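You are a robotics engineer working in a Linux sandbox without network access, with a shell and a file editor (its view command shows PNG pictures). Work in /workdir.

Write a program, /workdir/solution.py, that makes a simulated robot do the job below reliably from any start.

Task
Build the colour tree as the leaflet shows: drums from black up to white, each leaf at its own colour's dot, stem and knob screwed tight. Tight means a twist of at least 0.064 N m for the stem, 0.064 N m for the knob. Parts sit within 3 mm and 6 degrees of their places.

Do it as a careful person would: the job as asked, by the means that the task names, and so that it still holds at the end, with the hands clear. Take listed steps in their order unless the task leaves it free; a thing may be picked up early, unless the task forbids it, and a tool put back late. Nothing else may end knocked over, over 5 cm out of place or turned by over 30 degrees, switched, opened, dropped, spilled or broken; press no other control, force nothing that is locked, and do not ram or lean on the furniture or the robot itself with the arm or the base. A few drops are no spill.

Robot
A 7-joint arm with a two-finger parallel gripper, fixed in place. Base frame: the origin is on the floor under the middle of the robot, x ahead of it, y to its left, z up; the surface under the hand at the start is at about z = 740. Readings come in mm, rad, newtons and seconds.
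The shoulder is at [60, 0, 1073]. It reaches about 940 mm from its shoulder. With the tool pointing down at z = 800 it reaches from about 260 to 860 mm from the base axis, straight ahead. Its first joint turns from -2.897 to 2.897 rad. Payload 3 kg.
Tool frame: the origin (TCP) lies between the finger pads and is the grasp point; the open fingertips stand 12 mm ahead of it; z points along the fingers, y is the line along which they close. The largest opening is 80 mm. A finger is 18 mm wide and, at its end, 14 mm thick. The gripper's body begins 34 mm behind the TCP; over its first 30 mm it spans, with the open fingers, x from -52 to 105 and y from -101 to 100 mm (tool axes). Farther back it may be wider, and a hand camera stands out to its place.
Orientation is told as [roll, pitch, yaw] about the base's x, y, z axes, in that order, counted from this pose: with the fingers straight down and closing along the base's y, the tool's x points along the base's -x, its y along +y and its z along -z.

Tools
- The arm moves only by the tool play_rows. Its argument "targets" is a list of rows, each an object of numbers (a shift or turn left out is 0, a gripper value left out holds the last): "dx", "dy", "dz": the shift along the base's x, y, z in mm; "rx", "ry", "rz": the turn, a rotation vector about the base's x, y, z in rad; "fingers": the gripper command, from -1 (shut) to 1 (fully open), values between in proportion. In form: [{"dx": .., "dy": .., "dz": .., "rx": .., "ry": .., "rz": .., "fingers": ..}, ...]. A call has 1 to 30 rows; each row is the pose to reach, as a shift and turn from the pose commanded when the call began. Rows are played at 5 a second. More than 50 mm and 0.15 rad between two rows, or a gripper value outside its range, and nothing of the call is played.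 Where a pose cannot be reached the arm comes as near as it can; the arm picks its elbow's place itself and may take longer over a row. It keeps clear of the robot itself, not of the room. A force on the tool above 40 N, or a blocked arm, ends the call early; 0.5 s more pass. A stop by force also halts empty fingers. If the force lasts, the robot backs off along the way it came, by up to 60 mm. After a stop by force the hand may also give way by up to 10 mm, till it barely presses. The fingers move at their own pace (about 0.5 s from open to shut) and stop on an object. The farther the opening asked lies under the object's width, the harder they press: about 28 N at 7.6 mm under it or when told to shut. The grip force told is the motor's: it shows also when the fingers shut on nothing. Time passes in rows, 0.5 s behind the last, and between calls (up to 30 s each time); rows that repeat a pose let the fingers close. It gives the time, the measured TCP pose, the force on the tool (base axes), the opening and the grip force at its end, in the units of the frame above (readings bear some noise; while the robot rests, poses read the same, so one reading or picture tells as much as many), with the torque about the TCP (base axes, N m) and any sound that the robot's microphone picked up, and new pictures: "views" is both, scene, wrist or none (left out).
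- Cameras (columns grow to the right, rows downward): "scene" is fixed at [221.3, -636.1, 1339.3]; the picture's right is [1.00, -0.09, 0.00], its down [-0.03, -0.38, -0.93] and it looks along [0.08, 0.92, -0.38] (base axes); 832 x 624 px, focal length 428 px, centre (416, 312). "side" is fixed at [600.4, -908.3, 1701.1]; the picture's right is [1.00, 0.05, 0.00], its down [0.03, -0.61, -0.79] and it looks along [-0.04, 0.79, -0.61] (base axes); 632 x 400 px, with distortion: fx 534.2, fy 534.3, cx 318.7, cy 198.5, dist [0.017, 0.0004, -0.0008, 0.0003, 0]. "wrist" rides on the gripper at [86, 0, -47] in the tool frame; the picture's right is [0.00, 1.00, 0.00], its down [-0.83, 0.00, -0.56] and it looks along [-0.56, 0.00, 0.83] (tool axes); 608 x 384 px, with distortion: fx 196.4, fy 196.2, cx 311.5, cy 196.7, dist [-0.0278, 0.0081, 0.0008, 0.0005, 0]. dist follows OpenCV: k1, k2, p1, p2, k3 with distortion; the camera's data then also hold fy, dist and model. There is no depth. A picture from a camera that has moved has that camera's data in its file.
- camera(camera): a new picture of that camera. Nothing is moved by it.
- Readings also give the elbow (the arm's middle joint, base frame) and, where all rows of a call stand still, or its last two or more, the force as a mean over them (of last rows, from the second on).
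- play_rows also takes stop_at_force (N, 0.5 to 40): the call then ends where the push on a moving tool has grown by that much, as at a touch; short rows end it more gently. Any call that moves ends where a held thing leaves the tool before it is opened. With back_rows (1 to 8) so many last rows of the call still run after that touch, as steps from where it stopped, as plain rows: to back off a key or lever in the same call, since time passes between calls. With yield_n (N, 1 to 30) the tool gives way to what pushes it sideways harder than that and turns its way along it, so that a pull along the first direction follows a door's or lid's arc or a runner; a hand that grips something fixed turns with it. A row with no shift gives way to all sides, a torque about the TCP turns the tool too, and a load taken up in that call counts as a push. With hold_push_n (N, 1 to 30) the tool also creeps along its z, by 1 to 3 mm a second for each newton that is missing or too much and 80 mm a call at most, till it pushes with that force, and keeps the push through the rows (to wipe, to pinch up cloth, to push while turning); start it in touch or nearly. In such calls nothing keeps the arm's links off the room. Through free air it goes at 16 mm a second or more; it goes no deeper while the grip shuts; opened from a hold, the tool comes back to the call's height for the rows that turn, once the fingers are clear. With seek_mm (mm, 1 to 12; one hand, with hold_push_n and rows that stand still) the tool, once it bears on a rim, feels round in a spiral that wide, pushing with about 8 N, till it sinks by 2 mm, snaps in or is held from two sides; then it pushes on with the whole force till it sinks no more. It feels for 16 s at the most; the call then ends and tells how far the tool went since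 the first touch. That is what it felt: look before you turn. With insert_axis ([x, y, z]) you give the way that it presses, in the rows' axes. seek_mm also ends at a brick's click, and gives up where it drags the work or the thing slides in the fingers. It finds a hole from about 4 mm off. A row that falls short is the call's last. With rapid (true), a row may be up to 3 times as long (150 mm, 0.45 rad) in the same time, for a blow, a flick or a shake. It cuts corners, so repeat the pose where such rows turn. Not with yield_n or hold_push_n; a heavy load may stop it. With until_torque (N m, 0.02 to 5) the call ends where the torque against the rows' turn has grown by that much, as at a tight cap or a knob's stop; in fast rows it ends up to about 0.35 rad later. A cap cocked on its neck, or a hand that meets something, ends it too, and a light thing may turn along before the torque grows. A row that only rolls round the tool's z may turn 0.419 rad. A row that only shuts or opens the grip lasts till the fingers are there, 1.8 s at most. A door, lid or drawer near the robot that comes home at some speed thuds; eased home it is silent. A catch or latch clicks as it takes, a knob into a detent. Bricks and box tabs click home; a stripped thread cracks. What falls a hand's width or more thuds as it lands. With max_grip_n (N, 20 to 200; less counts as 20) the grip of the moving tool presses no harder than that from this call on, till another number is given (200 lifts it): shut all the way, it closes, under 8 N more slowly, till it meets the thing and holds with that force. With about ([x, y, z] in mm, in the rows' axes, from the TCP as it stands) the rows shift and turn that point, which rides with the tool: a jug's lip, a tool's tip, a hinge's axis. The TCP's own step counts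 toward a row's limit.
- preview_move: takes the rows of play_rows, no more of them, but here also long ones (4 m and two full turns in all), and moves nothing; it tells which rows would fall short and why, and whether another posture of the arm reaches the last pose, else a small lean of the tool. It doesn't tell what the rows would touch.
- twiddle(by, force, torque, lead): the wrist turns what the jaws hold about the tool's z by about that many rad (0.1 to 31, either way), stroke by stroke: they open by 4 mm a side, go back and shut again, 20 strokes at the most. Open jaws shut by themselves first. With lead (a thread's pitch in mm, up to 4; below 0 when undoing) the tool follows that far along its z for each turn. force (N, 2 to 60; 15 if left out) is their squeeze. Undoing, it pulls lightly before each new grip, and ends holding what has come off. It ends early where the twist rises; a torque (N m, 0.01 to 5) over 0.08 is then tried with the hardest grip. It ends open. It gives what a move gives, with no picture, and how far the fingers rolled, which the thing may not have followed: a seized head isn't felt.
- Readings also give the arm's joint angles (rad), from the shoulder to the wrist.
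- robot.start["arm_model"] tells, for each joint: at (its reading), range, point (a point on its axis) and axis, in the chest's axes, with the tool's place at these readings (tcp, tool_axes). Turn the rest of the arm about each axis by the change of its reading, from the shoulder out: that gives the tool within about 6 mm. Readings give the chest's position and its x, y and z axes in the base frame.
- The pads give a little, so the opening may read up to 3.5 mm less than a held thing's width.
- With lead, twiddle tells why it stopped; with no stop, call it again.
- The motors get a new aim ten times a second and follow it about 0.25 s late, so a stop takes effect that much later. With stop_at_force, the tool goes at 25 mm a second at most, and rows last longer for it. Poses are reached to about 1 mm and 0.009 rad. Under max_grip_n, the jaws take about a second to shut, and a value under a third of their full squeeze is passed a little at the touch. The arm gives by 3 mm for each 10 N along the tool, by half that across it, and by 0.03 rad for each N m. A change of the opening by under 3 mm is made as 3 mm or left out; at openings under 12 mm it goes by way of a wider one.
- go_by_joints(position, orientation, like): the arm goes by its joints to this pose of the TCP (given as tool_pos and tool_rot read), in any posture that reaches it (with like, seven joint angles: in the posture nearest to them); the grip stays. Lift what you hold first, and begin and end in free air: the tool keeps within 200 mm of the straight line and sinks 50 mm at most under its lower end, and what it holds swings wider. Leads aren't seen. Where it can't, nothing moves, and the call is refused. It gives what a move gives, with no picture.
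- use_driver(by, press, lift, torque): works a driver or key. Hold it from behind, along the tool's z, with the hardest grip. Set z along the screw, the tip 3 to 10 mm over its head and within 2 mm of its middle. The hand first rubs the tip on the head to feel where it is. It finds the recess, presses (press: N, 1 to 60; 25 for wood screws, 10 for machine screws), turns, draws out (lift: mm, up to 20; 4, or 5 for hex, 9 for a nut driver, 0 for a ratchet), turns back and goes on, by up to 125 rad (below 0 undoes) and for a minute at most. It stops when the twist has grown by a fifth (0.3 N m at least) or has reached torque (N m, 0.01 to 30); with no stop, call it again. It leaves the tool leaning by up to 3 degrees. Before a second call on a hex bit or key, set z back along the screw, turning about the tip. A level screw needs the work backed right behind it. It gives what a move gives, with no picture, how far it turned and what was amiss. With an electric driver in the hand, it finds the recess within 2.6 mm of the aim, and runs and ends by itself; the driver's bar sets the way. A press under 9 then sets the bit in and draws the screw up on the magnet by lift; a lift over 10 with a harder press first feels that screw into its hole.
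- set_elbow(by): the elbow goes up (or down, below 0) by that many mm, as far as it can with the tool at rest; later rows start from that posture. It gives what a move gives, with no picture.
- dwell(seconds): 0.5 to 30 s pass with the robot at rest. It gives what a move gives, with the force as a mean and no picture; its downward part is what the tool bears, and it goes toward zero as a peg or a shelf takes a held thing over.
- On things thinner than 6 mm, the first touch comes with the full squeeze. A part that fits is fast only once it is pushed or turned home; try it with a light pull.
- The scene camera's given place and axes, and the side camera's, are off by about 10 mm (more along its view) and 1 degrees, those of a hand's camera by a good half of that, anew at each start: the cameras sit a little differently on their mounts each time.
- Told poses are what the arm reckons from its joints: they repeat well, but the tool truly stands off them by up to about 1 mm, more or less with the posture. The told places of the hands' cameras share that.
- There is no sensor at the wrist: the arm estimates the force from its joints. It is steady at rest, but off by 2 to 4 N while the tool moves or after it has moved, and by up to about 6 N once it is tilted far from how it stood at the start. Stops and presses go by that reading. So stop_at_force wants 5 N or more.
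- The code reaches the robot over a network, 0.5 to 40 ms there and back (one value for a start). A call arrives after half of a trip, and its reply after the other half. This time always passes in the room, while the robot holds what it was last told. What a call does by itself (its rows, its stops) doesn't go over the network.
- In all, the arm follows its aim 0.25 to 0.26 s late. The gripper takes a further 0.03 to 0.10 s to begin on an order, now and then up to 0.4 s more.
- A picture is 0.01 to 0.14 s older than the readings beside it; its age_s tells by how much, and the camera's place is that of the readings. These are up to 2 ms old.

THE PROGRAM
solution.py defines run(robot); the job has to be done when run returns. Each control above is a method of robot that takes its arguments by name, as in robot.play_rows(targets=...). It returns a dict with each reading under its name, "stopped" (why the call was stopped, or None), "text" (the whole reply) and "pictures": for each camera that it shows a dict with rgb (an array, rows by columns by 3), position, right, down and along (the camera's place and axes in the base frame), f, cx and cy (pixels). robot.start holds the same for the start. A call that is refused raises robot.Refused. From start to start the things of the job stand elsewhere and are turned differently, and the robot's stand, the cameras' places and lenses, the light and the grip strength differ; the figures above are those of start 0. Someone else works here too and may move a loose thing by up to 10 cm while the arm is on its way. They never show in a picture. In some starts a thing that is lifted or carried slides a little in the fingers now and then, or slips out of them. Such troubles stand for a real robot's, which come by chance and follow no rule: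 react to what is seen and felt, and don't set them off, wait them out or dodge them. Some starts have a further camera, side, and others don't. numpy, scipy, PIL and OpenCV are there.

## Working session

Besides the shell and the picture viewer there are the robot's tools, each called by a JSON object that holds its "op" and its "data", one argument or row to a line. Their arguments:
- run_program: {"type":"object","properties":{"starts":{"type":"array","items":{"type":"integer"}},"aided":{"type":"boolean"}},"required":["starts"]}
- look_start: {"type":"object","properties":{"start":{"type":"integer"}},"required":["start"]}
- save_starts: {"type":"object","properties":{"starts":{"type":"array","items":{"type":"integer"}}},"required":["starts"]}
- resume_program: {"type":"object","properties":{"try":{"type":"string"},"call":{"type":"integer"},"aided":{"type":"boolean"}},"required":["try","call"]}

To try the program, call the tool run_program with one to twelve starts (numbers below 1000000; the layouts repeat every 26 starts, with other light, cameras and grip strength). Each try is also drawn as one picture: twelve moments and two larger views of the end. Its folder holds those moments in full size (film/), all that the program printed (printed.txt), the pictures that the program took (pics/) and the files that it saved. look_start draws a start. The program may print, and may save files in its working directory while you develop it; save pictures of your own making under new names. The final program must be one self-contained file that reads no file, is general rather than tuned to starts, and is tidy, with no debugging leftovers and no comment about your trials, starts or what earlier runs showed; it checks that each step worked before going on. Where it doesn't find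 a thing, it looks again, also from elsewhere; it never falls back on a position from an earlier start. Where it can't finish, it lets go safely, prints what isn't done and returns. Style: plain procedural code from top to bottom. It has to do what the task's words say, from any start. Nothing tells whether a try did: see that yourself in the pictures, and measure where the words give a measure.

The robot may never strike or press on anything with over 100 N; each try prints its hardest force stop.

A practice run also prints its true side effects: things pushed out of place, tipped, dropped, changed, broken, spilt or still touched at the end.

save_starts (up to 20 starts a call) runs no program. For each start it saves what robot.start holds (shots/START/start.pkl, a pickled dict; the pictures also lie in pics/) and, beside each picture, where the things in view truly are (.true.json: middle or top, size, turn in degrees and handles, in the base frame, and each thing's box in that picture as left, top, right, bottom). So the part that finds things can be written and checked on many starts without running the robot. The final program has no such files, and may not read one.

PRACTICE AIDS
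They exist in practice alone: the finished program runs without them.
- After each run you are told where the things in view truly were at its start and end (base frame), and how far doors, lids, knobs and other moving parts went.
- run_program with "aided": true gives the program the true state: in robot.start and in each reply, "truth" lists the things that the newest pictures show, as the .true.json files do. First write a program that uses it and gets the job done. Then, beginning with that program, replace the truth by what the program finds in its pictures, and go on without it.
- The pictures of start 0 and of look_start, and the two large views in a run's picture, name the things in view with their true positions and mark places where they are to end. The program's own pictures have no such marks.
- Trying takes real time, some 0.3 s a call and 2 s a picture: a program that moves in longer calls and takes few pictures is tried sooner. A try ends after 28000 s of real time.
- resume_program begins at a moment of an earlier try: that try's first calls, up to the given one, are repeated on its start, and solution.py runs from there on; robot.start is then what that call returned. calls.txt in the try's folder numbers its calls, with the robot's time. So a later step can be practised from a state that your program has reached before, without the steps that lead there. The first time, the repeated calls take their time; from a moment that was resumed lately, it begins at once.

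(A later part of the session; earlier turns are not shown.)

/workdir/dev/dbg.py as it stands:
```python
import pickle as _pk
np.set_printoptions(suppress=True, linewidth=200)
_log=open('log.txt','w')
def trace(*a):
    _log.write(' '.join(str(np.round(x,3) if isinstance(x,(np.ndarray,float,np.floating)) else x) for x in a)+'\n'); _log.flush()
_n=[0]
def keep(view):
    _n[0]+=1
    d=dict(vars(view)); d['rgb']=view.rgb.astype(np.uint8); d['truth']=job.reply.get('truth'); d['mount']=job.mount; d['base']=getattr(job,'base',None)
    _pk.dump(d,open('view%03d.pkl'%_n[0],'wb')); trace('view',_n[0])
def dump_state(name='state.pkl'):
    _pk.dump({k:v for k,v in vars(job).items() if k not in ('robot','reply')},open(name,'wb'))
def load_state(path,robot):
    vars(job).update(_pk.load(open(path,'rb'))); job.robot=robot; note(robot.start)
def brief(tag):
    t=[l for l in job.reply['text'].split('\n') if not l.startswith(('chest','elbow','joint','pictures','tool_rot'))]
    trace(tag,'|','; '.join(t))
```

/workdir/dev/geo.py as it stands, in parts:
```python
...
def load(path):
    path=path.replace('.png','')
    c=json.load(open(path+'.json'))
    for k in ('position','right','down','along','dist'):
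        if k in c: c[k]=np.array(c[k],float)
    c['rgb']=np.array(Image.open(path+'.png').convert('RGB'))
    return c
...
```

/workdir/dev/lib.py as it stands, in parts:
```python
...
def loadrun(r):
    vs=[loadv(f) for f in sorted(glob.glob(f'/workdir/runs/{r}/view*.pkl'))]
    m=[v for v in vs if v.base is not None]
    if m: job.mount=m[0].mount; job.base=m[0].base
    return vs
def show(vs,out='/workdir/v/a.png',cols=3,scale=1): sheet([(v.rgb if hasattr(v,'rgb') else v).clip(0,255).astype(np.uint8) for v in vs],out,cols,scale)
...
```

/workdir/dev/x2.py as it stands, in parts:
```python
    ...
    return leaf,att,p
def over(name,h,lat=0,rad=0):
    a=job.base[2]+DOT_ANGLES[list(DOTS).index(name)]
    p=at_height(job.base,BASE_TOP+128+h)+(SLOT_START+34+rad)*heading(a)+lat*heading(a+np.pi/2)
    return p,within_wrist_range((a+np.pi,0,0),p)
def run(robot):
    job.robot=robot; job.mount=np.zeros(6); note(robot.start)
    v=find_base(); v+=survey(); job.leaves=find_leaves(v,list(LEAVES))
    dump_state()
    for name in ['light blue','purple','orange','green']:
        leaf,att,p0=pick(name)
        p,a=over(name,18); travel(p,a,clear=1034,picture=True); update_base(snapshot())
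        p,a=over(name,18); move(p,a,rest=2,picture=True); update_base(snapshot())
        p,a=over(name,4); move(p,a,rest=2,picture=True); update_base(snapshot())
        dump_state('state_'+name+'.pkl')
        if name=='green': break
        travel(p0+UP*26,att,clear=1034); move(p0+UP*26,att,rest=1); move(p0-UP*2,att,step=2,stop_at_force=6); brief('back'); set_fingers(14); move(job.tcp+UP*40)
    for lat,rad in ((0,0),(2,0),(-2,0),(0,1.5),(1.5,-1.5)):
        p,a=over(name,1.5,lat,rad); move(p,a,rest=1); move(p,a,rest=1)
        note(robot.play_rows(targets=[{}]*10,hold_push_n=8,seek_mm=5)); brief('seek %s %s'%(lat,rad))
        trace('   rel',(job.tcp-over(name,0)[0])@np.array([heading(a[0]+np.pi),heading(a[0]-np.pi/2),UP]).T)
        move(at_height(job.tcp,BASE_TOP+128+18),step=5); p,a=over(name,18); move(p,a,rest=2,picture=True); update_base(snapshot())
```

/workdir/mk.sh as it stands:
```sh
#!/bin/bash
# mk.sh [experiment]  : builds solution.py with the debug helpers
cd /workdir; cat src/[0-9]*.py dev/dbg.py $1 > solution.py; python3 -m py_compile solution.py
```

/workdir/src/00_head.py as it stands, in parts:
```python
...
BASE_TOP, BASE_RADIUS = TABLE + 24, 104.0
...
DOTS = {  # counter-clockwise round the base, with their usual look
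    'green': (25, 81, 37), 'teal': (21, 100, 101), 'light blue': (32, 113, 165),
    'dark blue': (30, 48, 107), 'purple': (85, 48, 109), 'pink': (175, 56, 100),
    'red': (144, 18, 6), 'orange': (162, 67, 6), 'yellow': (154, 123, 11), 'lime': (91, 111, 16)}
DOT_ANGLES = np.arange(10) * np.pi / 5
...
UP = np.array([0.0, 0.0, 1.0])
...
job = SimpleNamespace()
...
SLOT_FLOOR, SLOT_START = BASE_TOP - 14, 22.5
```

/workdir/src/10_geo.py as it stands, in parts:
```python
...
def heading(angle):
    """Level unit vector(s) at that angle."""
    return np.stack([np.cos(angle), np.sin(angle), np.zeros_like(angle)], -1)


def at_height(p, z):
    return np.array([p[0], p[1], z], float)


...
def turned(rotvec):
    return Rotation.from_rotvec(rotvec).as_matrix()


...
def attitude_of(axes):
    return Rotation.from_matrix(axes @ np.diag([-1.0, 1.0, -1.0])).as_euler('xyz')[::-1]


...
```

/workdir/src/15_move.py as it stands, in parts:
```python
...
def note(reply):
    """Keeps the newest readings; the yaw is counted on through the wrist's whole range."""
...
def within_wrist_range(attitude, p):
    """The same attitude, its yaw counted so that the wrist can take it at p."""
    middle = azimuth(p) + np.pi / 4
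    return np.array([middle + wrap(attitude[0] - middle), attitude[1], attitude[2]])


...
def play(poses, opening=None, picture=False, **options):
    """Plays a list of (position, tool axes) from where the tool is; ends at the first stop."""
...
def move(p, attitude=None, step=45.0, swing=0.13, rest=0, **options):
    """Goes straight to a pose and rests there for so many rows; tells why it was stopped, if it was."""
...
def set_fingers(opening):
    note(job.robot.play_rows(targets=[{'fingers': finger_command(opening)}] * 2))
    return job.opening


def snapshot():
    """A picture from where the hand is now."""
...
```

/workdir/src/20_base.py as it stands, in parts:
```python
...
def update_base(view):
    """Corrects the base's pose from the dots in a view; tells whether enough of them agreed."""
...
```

```bash
cd /workdir; sed -n '/view 12/,$p' runs/011_start38/log.txt | cut -c1-210 | head -90; cd dev; python3 -c "
from lib import *
vs=loadrun('011_start38'); print(len(vs)); show([v.rgb[100:384,150:470] for v in vs[12:]],cols=5,scale=1.2)"
```

```text
view 12
play [ 380.7  508.7 1030.5] [ 0.939 -0.004 -0.007] err [-0.112  0.19   0.5  ] F [-0.7, -1.7, -1.2] 80.0 q7 0.208  t 57.6
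play [381.2 508.5 914.3] [ 0.946 -0.002  0.003] err [ 0.388 -0.01  -0.7  ] F [0.5, -0.4, -0.7] 29.7 q7 0.309  t 59.1
view 13
refine light blue [402.072 536.944   4.084] 0.998 0.421
play [382.1 509.5 915.2] [ 0.946 -0.002  0.003] err [0.002 0.07  0.2  ] F [0.0, -0.3, -0.2] 29.7 q7 0.307  t 60.3
view 14
refine light blue [401.64  536.948   4.094] 0.997 0.517
play [381.5 509.  899.5] [ 0.946  0.005 -0.002] err [-0.442 -0.236  0.5  ] F [1.5, -1.7, 1.1] 17.7 q7 0.325  t 61.5
play [381.9 509.2 873.4] [ 0.962 -0.003  0.004] err [-0.042 -0.036 -0.6  ] F [0.0, -1.9, -0.2] 17.7 q7 0.335  t 62.6
play [381.9 509.2 874.6] [ 0.951  0.003 -0.002] err [-0.042 -0.036  0.6  ] F [-0.3, -1.7, 0.1] 17.7 q7 0.344  t 63.5
play [381.8 509.3 874.6] [ 0.951  0.003 -0.002] err [-0.1  0.   0. ] F [-0.4, -1.5, -0.1] 3.4 q7 0.344  t 65.4
view 15
play [382.1 509.  903.6] [ 0.951  0.005 -0.002] err [ 0.158 -0.236 -0.4  ] F [0.9, -0.5, -0.6] 3.4 q7 0.314  t 66.5
play [ 381.7  509.9 1034.5] [ 0.953 -0.005  0.002] err [-0.242  0.664  0.5  ] F [0.7, -1.6, -1.1] 3.4 q7 0.188  t 68.0
view 16
play [ 498.5  402.5 1033.2] [4.55  0.002 0.002] err [ 0.303 -0.086 -0.8  ] F [-1.6, 0.6, -0.2] 3.4 q7 -3.473  t 74.2
play [498.3 402.2 910.1] [ 4.557 -0.004 -0.002] err [ 0.103 -0.386  0.1  ] F [-0.2, -0.2, 0.0] 3.4 q7 -3.362  t 75.7
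view 17
base [489.536 346.896   0.157] [0.211 0.109 0.   ] 7 7 0.143
play [498.3 403.1 909.9] [ 4.557 -0.004 -0.002] err [-0.084  0.401 -0.1  ] F [0.3, -0.8, -0.4] 3.4 q7 -3.362  t 76.9
view 18
base [489.375 346.996   0.157] [-0.161  0.1   -0.   ] 7 7 0.133
play [498.4 402.  896.7] [4.557 0.007 0.006] err [ 0.168 -0.797  0.7  ] F [0.7, -0.7, 0.2] 3.4 q7 -3.344  t 78.1
view 19
base [489.33  347.042   0.157] [-0.044  0.047  0.   ] 7 7 0.128
play [ 498.9  402.  1033.8] [4.555 0.007 0.004] err [ 0.5  0.  -0.2] F [-0.4, -1.1, -1.7] 3.4 q7 -3.48  t 79.4
play [ 381.6  509.9 1033.9] [ 0.955  0.002 -0.   ] err [-0.342  0.664 -0.1  ] F [0.3, -1.1, -1.4] 3.4 q7 0.187  t 85.5
play [381.7 509.2 900.2] [ 0.954 -0.005 -0.002] err [-0.242 -0.036  0.2  ] F [0.2, -1.6, -0.4] 3.4 q7 0.319  t 87.0
play [381.7 509.  899.7] [ 0.95   0.002 -0.002] err [-0.242 -0.236 -0.3  ] F [0.3, -1.9, -1.0] 3.4 q7 0.321  t 87.9
play [382.3 509.8 874.4] [0.95  0.003 0.   ] err [0.358 0.564 2.4  ] F [-0.6, -0.4, 1.1] 3.4 q7 0.344 stopped in row 14: the force on the tool changed by as much as was asked; the commanded pose now lies on the
back | time_s: 91.5; tool_pos: [382.3, 509.8, 874.4]; ft_force: [-0.6, -0.4, 1.1]; wrist_torque: [-0.18, -0.13, -0.06]; opening: 3.4; grip_force: 29.8; stopped in row 14: the force on the tool changed by as muc
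play [381.5 509.2 914.8] [ 0.951 -0.002  0.   ] err [-0.8 -0.6  0.4] F [-0.7, -1.0, -0.4] 14.4 q7 0.304  t 93.4
play [ 382.2  508.9 1030.2] [ 0.949 -0.003  0.   ] err [ 0.7 -0.3  0.2] F [-0.5, -0.8, -1.5] 14.4 q7 0.194  t 94.5
play [ 625.1  255.1 1029.2] [ 1.306 -0.002  0.005] err [ 0.477 -0.231 -0.8  ] F [-0.4, -0.3, -1.0] 14.4 q7 -0.773  t 96.7
play [623.7 255.9 915.2] [ 1.306  0.007 -0.004] err [-0.923  0.569  0.2  ] F [0.4, -1.0, -0.2] 30.4 q7 -0.674  t 98.2
view 20
refine purple [635.588 293.801   4.447] 0.952 0.438
play [627.2 260.7 914.8] [ 1.306 -0.002 -0.002] err [ 0.522 -0.29  -0.2  ] F [0.3, -0.3, 0.7] 30.4 q7 -0.674  t 99.3
view 21
refine purple [636.402 296.689   4.439] 0.877 0.394
play [626.4 264.4 899.5] [ 1.298 -0.002  0.   ] err [-0.829  0.45   0.5  ] F [0.3, -2.2, -0.7] 18.4 q7 -0.651  t 100.1
play [627.7 263.4 873.8] [ 1.295 -0.002  0.   ] err [ 0.471 -0.55  -0.2  ] F [0.4, -2.1, -0.2] 18.4 q7 -0.634  t 101.2
play [627.6 263.4 873.8] [ 1.304 -0.002 -0.   ] err [ 0.371 -0.55  -0.2  ] F [1.2, -1.7, -0.1] 18.4 q7 -0.641  t 102.1
play [627.6 264.4 873.8] [ 1.302 -0.002  0.002] err [0. 0. 0.] F [0.2, -2.5, 0.4] 3.6 q7 -0.639  t 103.9
view 22
play [626.8 263.2 904.3] [1.293 0.005 0.   ] err [-0.429 -0.75   0.3  ] F [-0.3, -1.1, -1.6] 3.6 q7 -0.651  t 105.3
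play [ 627.   264.3 1033.5] [1.304 0.    0.   ] err [-0.229  0.35  -0.5  ] F [0.2, -1.4, -0.8] 3.6 q7 -0.747  t 106.8
view 23
play [ 439.1  372.5 1033.9] [-0.469  0.005 -0.002] err [ 0.109 -0.199 -0.1  ] F [0.5, -1.3, -1.2] 3.6 q7 1.237  t 110.1
play [439.1 373.  910.3] [-0.476 -0.003  0.004] err [0.109 0.301 0.3  ] F [-0.7, -0.6, -0.3] 3.6 q7 1.391  t 111.6
view 24
base [489.091 346.903   0.156] [-0.239 -0.139 -0.001] 7 6 0.299
play [439.  372.5 910. ] [-0.476 -0.003  0.004] err [ 0.23  -0.094  0.   ] F [-1.2, -0.8, -0.4] 3.6 q7 1.391  t 112.8
view 25
base [489.113 346.935   0.156] [0.022 0.032 0.   ] 7 6 0.282
play [438.9 372.7 896.2] [-0.467 -0.    -0.009] err [0.11  0.077 0.2  ] F [-0.2, -0.6, 0.5] 3.6 q7 1.403  t 114.0
view 26
base [489.093 346.855   0.156] [-0.02  -0.081 -0.   ] 7 6 0.314
play [ 438.3  372.6 1034.2] [-0.467  0.002 -0.01 ] err [-0.6 -0.1  0.2] F [-0.1, -2.0, -0.5] 3.6 q7 1.244  t 115.3
play [ 627.3  263.9 1033.5] [ 1.29  -0.002  0.005] err [ 0.071 -0.05  -0.5  ] F [0.3, 0.1, -0.3] 3.6 q7 -0.73  t 118.8
play [627.1 263.6 900.7] [ 1.304 -0.002 -0.001] err [-0.129 -0.35   0.7  ] F [0.9, -0.1, -1.6] 3.6 q7 -0.658  t 120.3
play [627.2 264.6 899.2] [ 1.298 -0.002 -0.002] err [-0.029  0.65  -0.8  ] F [-0.4, 0.2, -1.5] 3.6 q7 -0.649  t 121.2
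play [627.1 263.3 873.9] [ 1.299  0.005 -0.002] err [-0.129 -0.65   1.9  ] F [-0.5, -1.2, 0.5] 3.6 q7 -0.628 stopped in row 14: the force on the tool changed by as much as was asked; the commanded pose now lies
back | time_s: 124.8; tool_pos: [627.1, 263.3, 873.9]; ft_force: [-0.5, -1.2, 0.5]; wrist_torque: [-0.06, 0.08, 0.12]; opening: 3.6; grip_force: 29.2; stopped in row 14: the force on the tool changed by as much
play [627.1 263.6 914. ] [ 1.298  0.005 -0.002] err [0.  0.3 0.1] F [-0.4, -0.5, -1.6] 13.6 q7 -0.658  t 126.4
play [ 627.7  263.6 1029.9] [1.298 0.005 0.   ] err [ 0.6  0.  -0.1] F [-0.3, -0.6, -1.0] 13.6 q7 -0.737  t 127.5
play [ 318.8  553.6 1030. ] [ 0.941  0.    -0.004] err [-0.51   0.441  0.   ] F [-0.1, -0.2, 0.6] 13.6 q7 0.351  t 130.0
play [319.2 552.9 915.1] [ 0.941 -0.002  0.002] err [-0.11  -0.259  0.1  ] F [0.3, -0.9, 0.9] 29.6 q7 0.456  t 131.5
view 27
refine orange [340.207 580.93    4.088] 0.923 0.079
27
```

View /workdir/v/a.png

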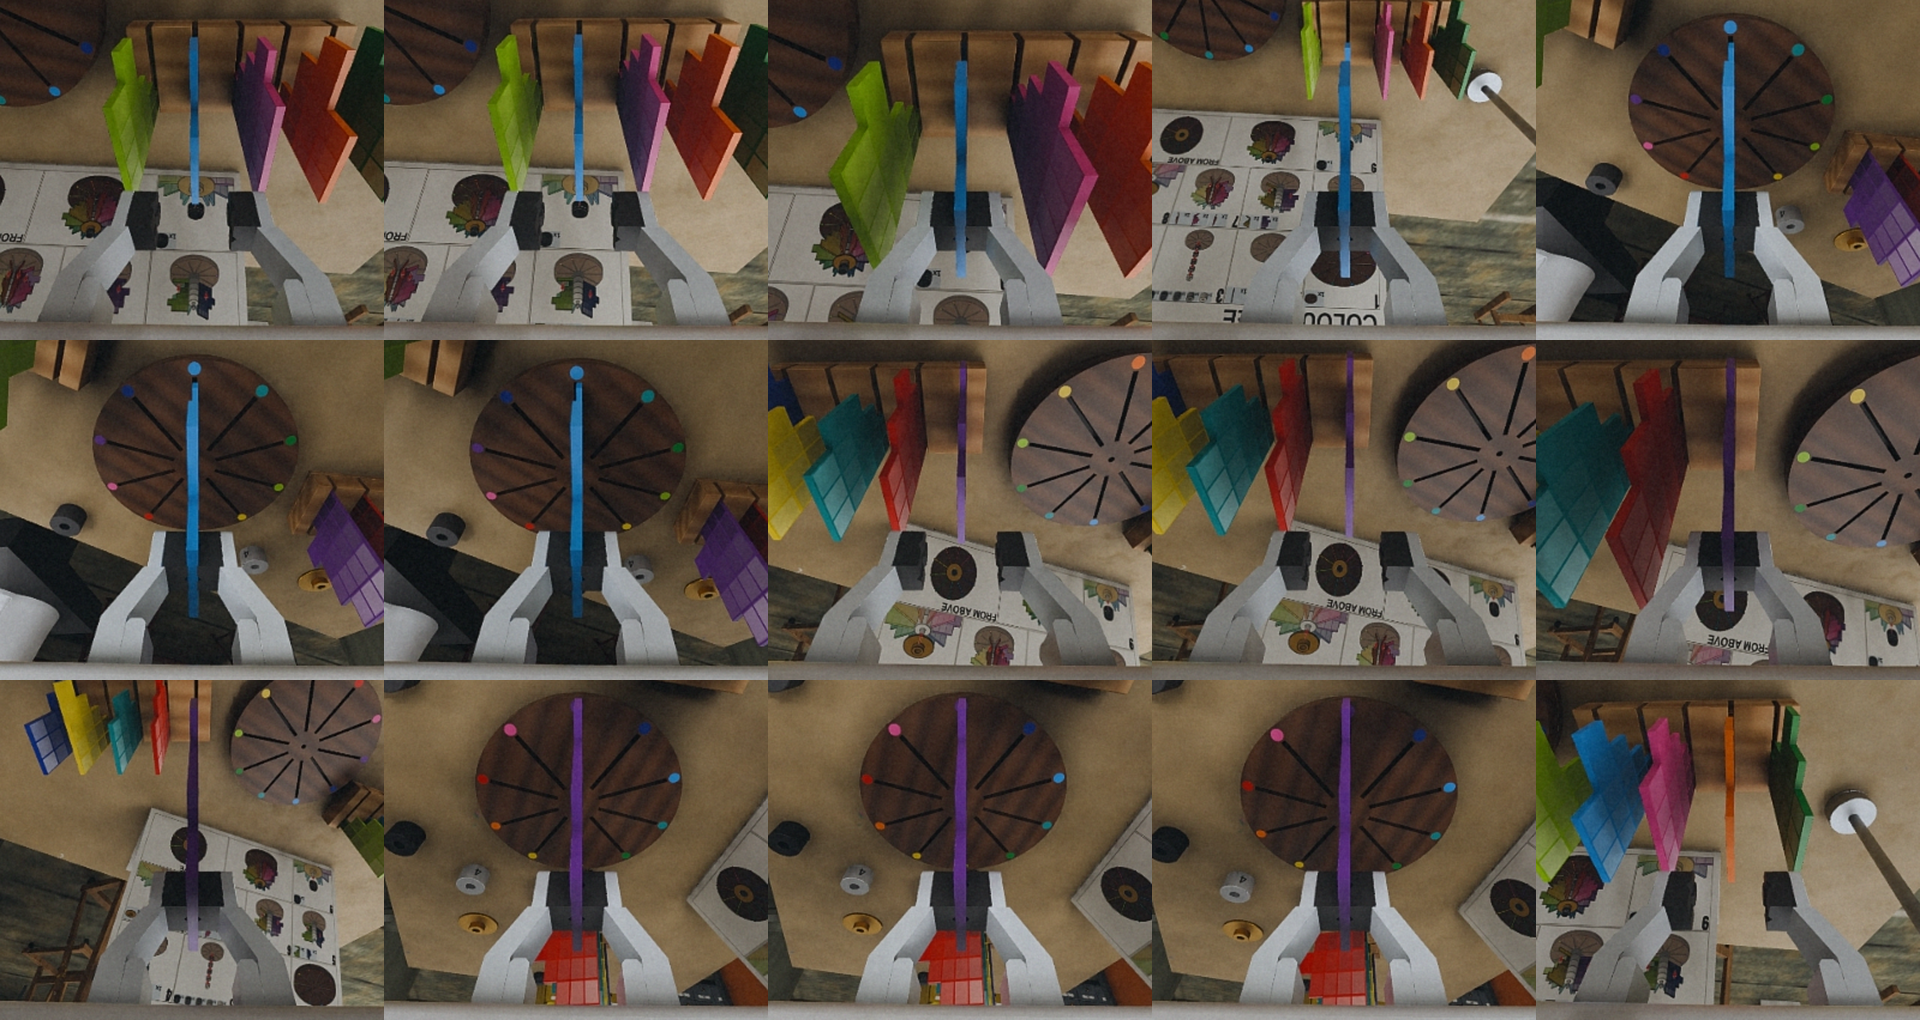

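```bash
cd /workdir; grep " 78.1 " runs/011_start38/calls.txt; python3 - <<'EOF'
s=open('dev/dbg.py').read()
s+='''
def over(name,h,lat=0,rad=0):
    a=job.base[2]+DOT_ANGLES[list(DOTS).index(name)]
    p=at_height(job.base,BASE_TOP+128+h)+(SLOT_START+34+rad)*heading(a)+lat*heading(a+np.pi/2)
    return p,within_wrist_range((a+np.pi,0,0),p)
def foot(name,x=0):
    p,a=over(name,0); F=np.array([heading(a[0]+np.pi),heading(a[0]-np.pi/2),UP])
    return F@(job.tcp+job.tool@[x,0,128]-(p-128*UP))
'''
open('dev/dbg.py','w').write(s)
EOF
python3 - <<'EOF'
import pickle
d=pickle.load(open('/workdir/runs/011_start38/state_light blue.pkl','rb'))
open('/workdir/dev/x3.py','w').write('STATE='+repr(pickle.dumps(d))+'''
def run(robot):
    vars(job).update(_pk.loads(STATE)); job.robot=robot; note(robot.start)
    name='light blue'; p,a=over(name,0); u,w=heading(a[0]+np.pi),heading(a[0]-np.pi/2)
    def rows(ds,**k): note(robot.play_rows(targets=[dict(zip(('dx','dy','dz'),map(float,d))) for d in ds],**k))
    for i in range(3):
        rows([[0,0,0]]*2); trace('still',foot(name),job.attitude-a)
    for d in [0.3]*8+[-0.3]*8:
        rows([w*d]); trace('step',d,foot(name),job.attitude-a)
    for d in [-0.5]*4+[0.5]*4:
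        rows([UP*d]); trace('z',d,foot(name),job.attitude-a)
    for lat,rad in ((0,0),(2,0),(-2,0),(0,1.5),(1.5,-1.5)):
        p,a=over(name,1.5,lat,rad); move(p,a,rest=1); trace('before',foot(name))
        note(robot.play_rows(targets=[{}]*10,hold_push_n=8,seek_mm=5)); trace('seek',lat,rad,[l for l in job.reply['text'].split('\\n') if ':' not in l[:18] or 'force' in l or 'time' in l])
        trace('   rel',foot(name))
        move(at_height(job.tcp,BASE_TOP+128+18),step=5); p,a=over(name,18); move(p,a,rest=2,picture=True); update_base(snapshot())
''')
EOF
./mk.sh dev/x3.py
```

```text
29 78.1 s play_rows
```

{"op": "resume_program", "data": {
  "try": "011_start38",
  "call": 29
}}

```text
start 38: the program ran to its end; ended at 205 s after 49 calls; force stops 0; side effects: tree leaf6 is still touched; picture: runs/012_start38/film.png
truly, at the start (base frame, mm): red colour leaf middle [658.0, 238.0, 813.0], turned -106.0 degrees; orange colour leaf middle [314.0, 546.0, 813.0], turned -126.0 degrees; yellow colour leaf middle [731.0, 217.0, 813.0], turned -106.0 degrees; lime colour leaf middle [406.0, 480.0, 813.0], turned -126.0 degrees; green colour leaf middle [283.0, 568.0, 813.0], turned -126.0 degrees; teal colour leaf middle [697.0, 236.0, 813.0], turned -106.0 degrees; light blue colour leaf middle [376.0, 502.0, 813.0], turned -126.0 degrees; dark blue colour leaf middle [768.0, 207.0, 813.0], turned -106.0 degrees; purple colour leaf middle [622.0, 248.0, 813.0], turned -106.0 degrees; pink colour leaf middle [345.0, 524.0, 813.0], turned -126.0 degrees; black drum middle [443.0, 123.0, 752.0], turned 119.0 degrees; dark grey drum middle [303.0, 273.0, 752.0], turned -58.0 degrees; mid grey drum middle [123.0, 542.0, 752.0], turned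 126.0 degrees; pale grey drum middle [546.0, 144.0, 752.0], turned -149.0 degrees; white drum middle [215.0, 407.0, 752.0], turned 39.0 degrees; crown disc middle [660.0, 48.0, 747.0], turned -8.0 degrees
truly, at the end (base frame, mm): red colour leaf middle [658.0, 238.0, 813.0], turned -106.0 degrees; orange colour leaf middle [314.0, 546.0, 813.0], turned -126.0 degrees; yellow colour leaf middle [731.0, 217.0, 813.0], turned -106.0 degrees; lime colour leaf middle [406.0, 480.0, 813.0], turned -126.0 degrees; green colour leaf middle [283.0, 568.0, 813.0], turned -126.0 degrees; teal colour leaf middle [697.0, 236.0, 813.0], turned -106.0 degrees; light blue colour leaf middle [501.0, 421.0, 851.0], turned 81.0 degrees; dark blue colour leaf middle [768.0, 207.0, 813.0], turned -106.0 degrees; purple colour leaf middle [622.0, 248.0, 813.0], turned -106.0 degrees; pink colour leaf middle [345.0, 524.0, 813.0], turned -126.0 degrees; black drum middle [443.0, 123.0, 752.0], turned 119.0 degrees; dark grey drum middle [303.0, 273.0, 752.0], turned -58.0 degrees; mid grey drum middle [123.0, 542.0, 752.0], turned 126.0 degrees; pale grey drum middle [546.0, 144.0, 752.0], turned -149.0 degrees; white drum middle [215.0, 407.0, 752.0], turned 39.0 degrees; crown disc middle [660.0, 48.0, 747.0], turned -8.0 degrees
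```

```bash
cd /workdir; r=$(ls -d runs/* | tail -1); grep -v -E "^(play|view)" $r/log.txt | cut -c1-420
```

```text
still [ 0.165 -0.779  4.705] [0.002 0.007 0.005]
still [ 0.165 -0.779  4.705] [0.002 0.007 0.005]
still [ 0.165 -0.779  4.705] [0.002 0.007 0.005]
step 0.3 [ 0.165 -0.779  4.705] [0.002 0.007 0.005]
step 0.3 [-0.091  0.193  4.405] [0.002 0.007 0.005]
step 0.3 [-0.091  0.193  4.405] [0.002 0.007 0.005]
step 0.3 [-0.091  0.193  4.405] [0.002 0.007 0.005]
step 0.3 [-0.091  0.193  4.405] [0.002 0.007 0.005]
step 0.3 [-0.247  1.18   4.605] [0.002 0.007 0.005]
step 0.3 [-0.148  1.196  4.605] [0.002 0.007 0.005]
step 0.3 [-0.148  1.196  4.605] [0.002 0.007 0.005]
step -0.3 [-0.148  1.196  4.605] [0.002 0.007 0.005]
step -0.3 [-0.148  1.196  4.605] [0.002 0.007 0.005]
step -0.3 [-0.148  1.196  4.605] [0.002 0.007 0.005]
step -0.3 [-0.158 -0.02   4.405] [0.002 0.007 0.005]
step -0.3 [-0.174  0.078  4.505] [0.002 0.007 0.005]
step -0.3 [-0.075  0.094  4.505] [0.002 0.007 0.005]
step -0.3 [-0.174  0.078  4.505] [0.002 0.007 0.005]
step -0.3 [ 0.31  -1.06   4.105] [0.002 0.007 0.005]
z -0.5 [ 0.227 -1.174  4.205] [0.002 0.007 0.005]
z -0.5 [ 0.279 -0.862  3.105] [0.002 0.007 0.005]
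z -0.5 [ 0.18  -0.878  3.205] [0.002 0.007 0.005]
z -0.5 [ 0.227 -1.174  2.005] [0.002 0.007 0.005]
z 0.5 [-0.002 -1.008  2.805] [0.002 0.007 0.005]
z 0.5 [ 0.097 -0.992  2.705] [0.002 0.007 0.005]
z 0.5 [ 0.295 -0.961  3.605] [0.002 0.007 0.005]
z 0.5 [ 0.394 -0.945  3.605] [0.002 0.007 0.005]
before [0.219 0.63  2.401]
seek 0 0 ['time_s: 116.8', 'ft_force: [-1.9, 3.5, 5.1]', 'mean force: [-1.06, -2.42, 6.78]', 'grip_force: 30.2', "joints allow a turn about the tool's z of: [6.283, -0.349]", 'the tool went since the first touch: [3.6, -3.6, -0.4]']
   rel [ -0.587  -3.019 -13.872]
base [489.344 347.003   0.157] [ 0.014 -0.04   0.   ] 7 7 0.178
before [0.647 1.531 1.405]
seek 2 0 ['time_s: 137.9', 'ft_force: [-1.3, -0.8, 7.8]', 'mean force: [-0.55, -1.4, 7.18]', 'grip_force: 29.8', "joints allow a turn about the tool's z of: [5.934, -0.524]", 'the tool went since the first touch: [4.6, 0.7, -1.5]']
   rel [ 3.918 -2.888 -1.187]
short time_s: 139.3
tool_pos: [502.1, 403.2, 905.8]
tool_rot: [0.003, 0.005, -1.738]
ft_force: [-0.8, -1.0, -1.6]
wrist_torque: [-0.04, -0.1, -0.05]
opening: 3.5
grip_force: 29.8
joint angles: [-0.204, 0.642, 1.018, 1.997, -0.709, 0.901, -3.349]
elbow: [294.0, 22.8, 1300.0]
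joints allow a turn about the tool's z of: [5.934, -0.524]
chest position: [-0.0, 0.1, 1073.1]
chest axes: [[1.0, 0.0, 0.0], [0.0, 1.0, 0.0], [0.0, 0.0, 1.0]]
base [489.574 347.146   0.157] [ 0.23   0.143 -0.   ] 7 6 0.245
before [-0.825 -1.503  1.302]
seek -2 0 ['time_s: 159.6', 'ft_force: [-2.9, -0.7, 4.3]', 'mean force: [-1.56, -1.73, 7.05]', 'grip_force: 29.4', "joints allow a turn about the tool's z of: [5.934, -0.349]", 'the tool went since the first touch: [3.3, 3.7, -1.1]']
   rel [ 5.117 -3.718 -2.084]
base [489.425 347.166   0.157] [-0.148  0.02  -0.   ] 7 6 0.202
before [2.608 0.223 2.001]
seek 0 1.5 ['time_s: 180.3', 'ft_force: [-2.9, -1.3, 7.5]', 'mean force: [-0.96, -1.94, 7.15]', 'grip_force: 29.9', "joints allow a turn about the tool's z of: [5.934, -0.349]", 'the tool went since the first touch: [2.4, -1.4, -1.3]']
   rel [ 3.118 -2.548 -2.986]
short time_s: 181.8
tool_pos: [502.2, 401.9, 905.6]
tool_rot: [0.006, 0.005, -1.726]
ft_force: [-0.1, -2.4, -1.4]
wrist_torque: [0.04, 0.18, -0.08]
opening: 3.5
grip_force: 30.3
joint angles: [-0.208, 0.641, 1.018, 2.0, -0.709, 0.897, -3.363]
elbow: [293.1, 23.1, 1299.9]
joints allow a turn about the tool's z of: [5.934, -0.349]
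chest position: [-0.1, 0.1, 1073.1]
chest axes: [[1.0, 0.0, 0.0001], [0.0, 1.0, 0.0], [-0.0001, 0.0, 1.0]]
base [489.592 346.965   0.156] [ 0.167 -0.201 -0.001] 7 6 0.184
before [-2.321  1.346  1.101]
seek 1.5 -1.5 ['time_s: 202.1', 'ft_force: [-1.8, -1.8, 7.1]', 'mean force: [-0.81, -2.51, 7.02]', 'grip_force: 30.6', "joints allow a turn about the tool's z of: [5.934, -0.349]", 'the tool went since the first touch: [3.4, 0.7, -1.4]']
   rel [-0.322 -1.601 -4.398]
base [489.532 347.348   0.156] [-0.06   0.383 -0.   ] 7 7 0.176
```

```bash
cd /workdir; python3 - <<'EOF'
import pickle
d=pickle.load(open('/workdir/runs/011_start38/state_light blue.pkl','rb'))
open('/workdir/dev/st38.py','w').write('STATE='+repr(pickle.dumps(d))+'\n')
EOF
cat > dev/x4.py <<'EOF'
def pose(name,rad,lat,h,tilt):
    a=job.base[2]+DOT_ANGLES[list(DOTS).index(name)]; u,w=heading(a),heading(a+np.pi/2)
    A=turned(w*tilt)@np.array([u,w,UP]).T; T=A@np.diag([1.,-1,-1])
    return at_height(job.base,BASE_TOP+h)+(90.5+rad)*u+lat*w-T@[34,0,128],T
def go(name,*a,**k):
    p,T=pose(name,*a); move(p,within_wrist_range(attitude_of(T),p),**k)
def run(robot):
    vars(job).update(_pk.loads(STATE)); job.robot=robot; note(robot.start)
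    name='light blue'; th=0.12
    for lat,amp in ((0,0),(0,2),(1,2),(-1,2),(1.5,3),(-1.5,3),(0.5,1.5),(-0.5,1.5),(2.5,3.5),(0,0),(0,0)):
        go(name,-1.5,lat,1.5,th,rest=1); b=foot(name,34)
        zs=np.linspace(0.5,-2.5,13); ls=[0,.5,1,.5,0,-.5,-1,-.5,0,.5,1,.5,0]
        s=play([pose(name,-1.5,lat+amp*l,z,th) for l,z in zip(ls,zs)]); m=foot(name,34); F=job.reply['ft_force']
        s=play([(job.tcp-UP*d,job.tool) for d in (1,2,3,4)],stop_at_force=6); c=foot(name,34)
        trace('try',lat,amp,'before',b,'swept',m,F,'deep',c,job.reply['ft_force'],bool(s))
        if c[2]<-4.5:
            s=play([pose(name,0.7,0,-6,t) for t in (th,th,.1,.08,.06,.04,.02,0)]+[pose(name,0,0,z,0) for z in (-8,-10,-12,-14,-16)],stop_at_force=8)
            trace('   down',foot(name,34),job.attitude[1:],job.reply['ft_force'],bool(s))
            if foot(name,34)[2]<-12:
                set_fingers(12); go(name,0,0,-14,0,rest=1); set_fingers(0)
        move(at_height(job.tcp,BASE_TOP+128+18),step=5); go(name,0,0,18,0,rest=2,picture=True); update_base(snapshot())
EOF
./mk.sh "dev/st38.py dev/x4.py"
```

```text
(no output)
```

{"op": "resume_program", "data": {
  "try": "011_start38",
  "call": 29
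}}

```text
start 38: the program ran to its end; ended at 242 s after 99 calls; force stops 0; side effects: tree leaf6 is still touched; picture: runs/013_start38/film.png
truly, at the start (base frame, mm): red colour leaf middle [658.0, 238.0, 813.0], turned -106.0 degrees; orange colour leaf middle [314.0, 546.0, 813.0], turned -126.0 degrees; yellow colour leaf middle [731.0, 217.0, 813.0], turned -106.0 degrees; lime colour leaf middle [406.0, 480.0, 813.0], turned -126.0 degrees; green colour leaf middle [283.0, 568.0, 813.0], turned -126.0 degrees; teal colour leaf middle [697.0, 236.0, 813.0], turned -106.0 degrees; light blue colour leaf middle [376.0, 502.0, 813.0], turned -126.0 degrees; dark blue colour leaf middle [768.0, 207.0, 813.0], turned -106.0 degrees; purple colour leaf middle [622.0, 248.0, 813.0], turned -106.0 degrees; pink colour leaf middle [345.0, 524.0, 813.0], turned -126.0 degrees; black drum middle [443.0, 123.0, 752.0], turned 119.0 degrees; dark grey drum middle [303.0, 273.0, 752.0], turned -58.0 degrees; mid grey drum middle [123.0, 542.0, 752.0], turned 126.0 degrees; pale grey drum middle [546.0, 144.0, 752.0], turned -149.0 degrees; white drum middle [215.0, 407.0, 752.0], turned 39.0 degrees; crown disc middle [660.0, 48.0, 747.0], turned -8.0 degrees
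truly, at the end (base frame, mm): red colour leaf middle [658.0, 238.0, 813.0], turned -106.0 degrees; orange colour leaf middle [314.0, 546.0, 813.0], turned -126.0 degrees; yellow colour leaf middle [731.0, 217.0, 813.0], turned -106.0 degrees; lime colour leaf middle [406.0, 480.0, 813.0], turned -126.0 degrees; green colour leaf middle [283.0, 568.0, 813.0], turned -126.0 degrees; teal colour leaf middle [697.0, 236.0, 813.0], turned -106.0 degrees; light blue colour leaf middle [499.0, 410.0, 849.0], turned 81.0 degrees; dark blue colour leaf middle [768.0, 207.0, 813.0], turned -106.0 degrees; purple colour leaf middle [622.0, 248.0, 813.0], turned -106.0 degrees; pink colour leaf middle [345.0, 524.0, 813.0], turned -126.0 degrees; black drum middle [443.0, 123.0, 752.0], turned 119.0 degrees; dark grey drum middle [303.0, 273.0, 752.0], turned -58.0 degrees; mid grey drum middle [123.0, 542.0, 752.0], turned 126.0 degrees; pale grey drum middle [546.0, 144.0, 752.0], turned -149.0 degrees; white drum middle [215.0, 407.0, 752.0], turned 39.0 degrees; crown disc middle [660.0, 48.0, 747.0], turned -8.0 degrees
```

```bash
cd /workdir; r=$(ls -d runs/* | tail -1); grep -E "^(try|   down|base)" $r/log.txt | cut -c1-260
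```

```text
try 0 0 before [32.792 -0.179  1.15 ] swept [32.63  0.2  -2.35] [0.1, -1.9, -1.2] deep [32.682  0.512 -6.35 ] [-0.2, -1.9, -0.6] False
   down [ 33.765  -0.171 -13.167] [-0.002 -0.002] [0.1, -0.3, 0.9] True
base [489.577 347.357   0.158] [0.246 0.315 0.001] 7 7 0.214
try 0 2 before [32.83  -1.02   1.446] swept [32.658  0.191 -2.386] [-0.1, -2.3, -0.8] deep [32.757  0.207 -5.986] [-0.2, -1.9, -1.1] False
   down [ 34.452  -0.162 -13.732] [ 0.002 -0.001] [0.5, -1.5, 4.6] False
base [489.429 347.022   0.157] [-0.148 -0.335 -0.001] 7 7 0.126
try 1 2 before [33.185  0.766  0.77 ] swept [32.396  1.466 -2.267] [1.1, 0.3, -0.8] deep [32.281  1.55  -5.867] [1.4, 0.1, -1.0] False
   down [ 33.463   0.57  -16.267] [-0.002 -0.002] [-0.6, -2.2, 1.2] False
base [489.483 347.063   0.157] [0.054 0.041 0.   ] 7 7 0.177
try -1 2 before [32.373 -1.719  1.306] swept [33.48   0.367 -2.187] [-0.4, -1.6, -0.8] deep [33.601  0.47  -6.591] [-1.0, -0.9, 0.2] False
   down [ 33.678  -0.371 -14.335] [-0.004  0.   ] [-2.0, -2.1, 4.7] False
base [489.519 347.087   0.157] [ 0.036  0.024 -0.001] 7 7 0.177
try 1.5 3 before [32.924  1.102  1.825] swept [32.238  1.492 -2.522] [0.2, -1.7, 0.3] deep [32.14   1.476 -6.122] [-0.6, -0.8, -0.1] False
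   down [ 33.822   0.571 -16.2  ] [0. 0.] [-1.7, -1.3, 2.7] False
base [489.454 347.065   0.157] [-0.066 -0.022  0.   ] 7 7 0.138
try -1.5 3 before [32.341 -1.712  1.651] swept [33.315 -0.682 -2.349] [-0.9, -1.6, -1.2] deep [32.114 -0.771 -6.549] [-0.8, -3.2, -0.3] False
   down [ 34.868  -0.474 -13.7  ] [0.    0.002] [-0.2, -3.3, 6.3] False
base [489.435 347.135   0.157] [-0.018  0.07   0.   ] 7 7 0.139
try 0.5 1.5 before [31.889  1.683  1.343] swept [32.268  0.176 -2.856] [-0.7, -1.6, -0.5] deep [32.262  0.447 -7.222] [-0.3, -1.3, 0.0] False
   down [ 33.954  -0.017 -15.497] [0.003 0.   ] [-1.5, -0.7, 0.7] False
base [489.558 347.205   0.158] [0.123 0.07  0.001] 7 7 0.185
try -0.5 1.5 before [32.36  -0.262  1.178] swept [33.104  0.422 -2.416] [-0.4, -0.8, -0.7] deep [32.876  0.589 -6.216] [0.3, -0.6, 0.1] False
   down [ 33.738  -0.538 -13.732] [-0.007  0.007] [-0.6, -1.4, 0.4] True
base [489.523 347.259   0.157] [-0.036  0.054 -0.   ] 7 7 0.152
try 2.5 3.5 before [32.385  2.024  2.306] swept [32.111  2.511 -3.558] [-0.2, 0.4, -1.1] deep [31.876  1.813 -6.957] [-0.5, 0.0, -0.9] False
   down [ 34.134   1.024 -14.331] [ 0.002 -0.004] [-1.0, -1.4, 5.2] False
base [489.508 346.94    0.157] [-0.015 -0.319 -0.001] 7 7 0.167
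try 0 0 before [32.109 -1.036  1.937] swept [32.784  0.435 -3.286] [-1.6, -2.0, 0.3] deep [32.5    0.247 -7.466] [-0.8, -1.0, -0.5] False
   down [ 33.915  -0.124 -16.134] [-0.004  0.003] [-1.5, -0.2, 0.3] False
base [489.345 347.087   0.157] [-0.163  0.147  0.001] 7 7 0.172
try 0 0 before [33.082  0.268  1.608] swept [32.408  0.895 -2.922] [-0.3, -1.4, -0.4] deep [32.523  0.812 -6.822] [0.3, -1.2, -0.7] False
   down [ 34.128  -0.604 -13.362] [0.004 0.004] [-0.7, -1.7, 1.0] True
base [489.347 347.212   0.157] [ 0.002  0.125 -0.001] 7 7 0.137
```

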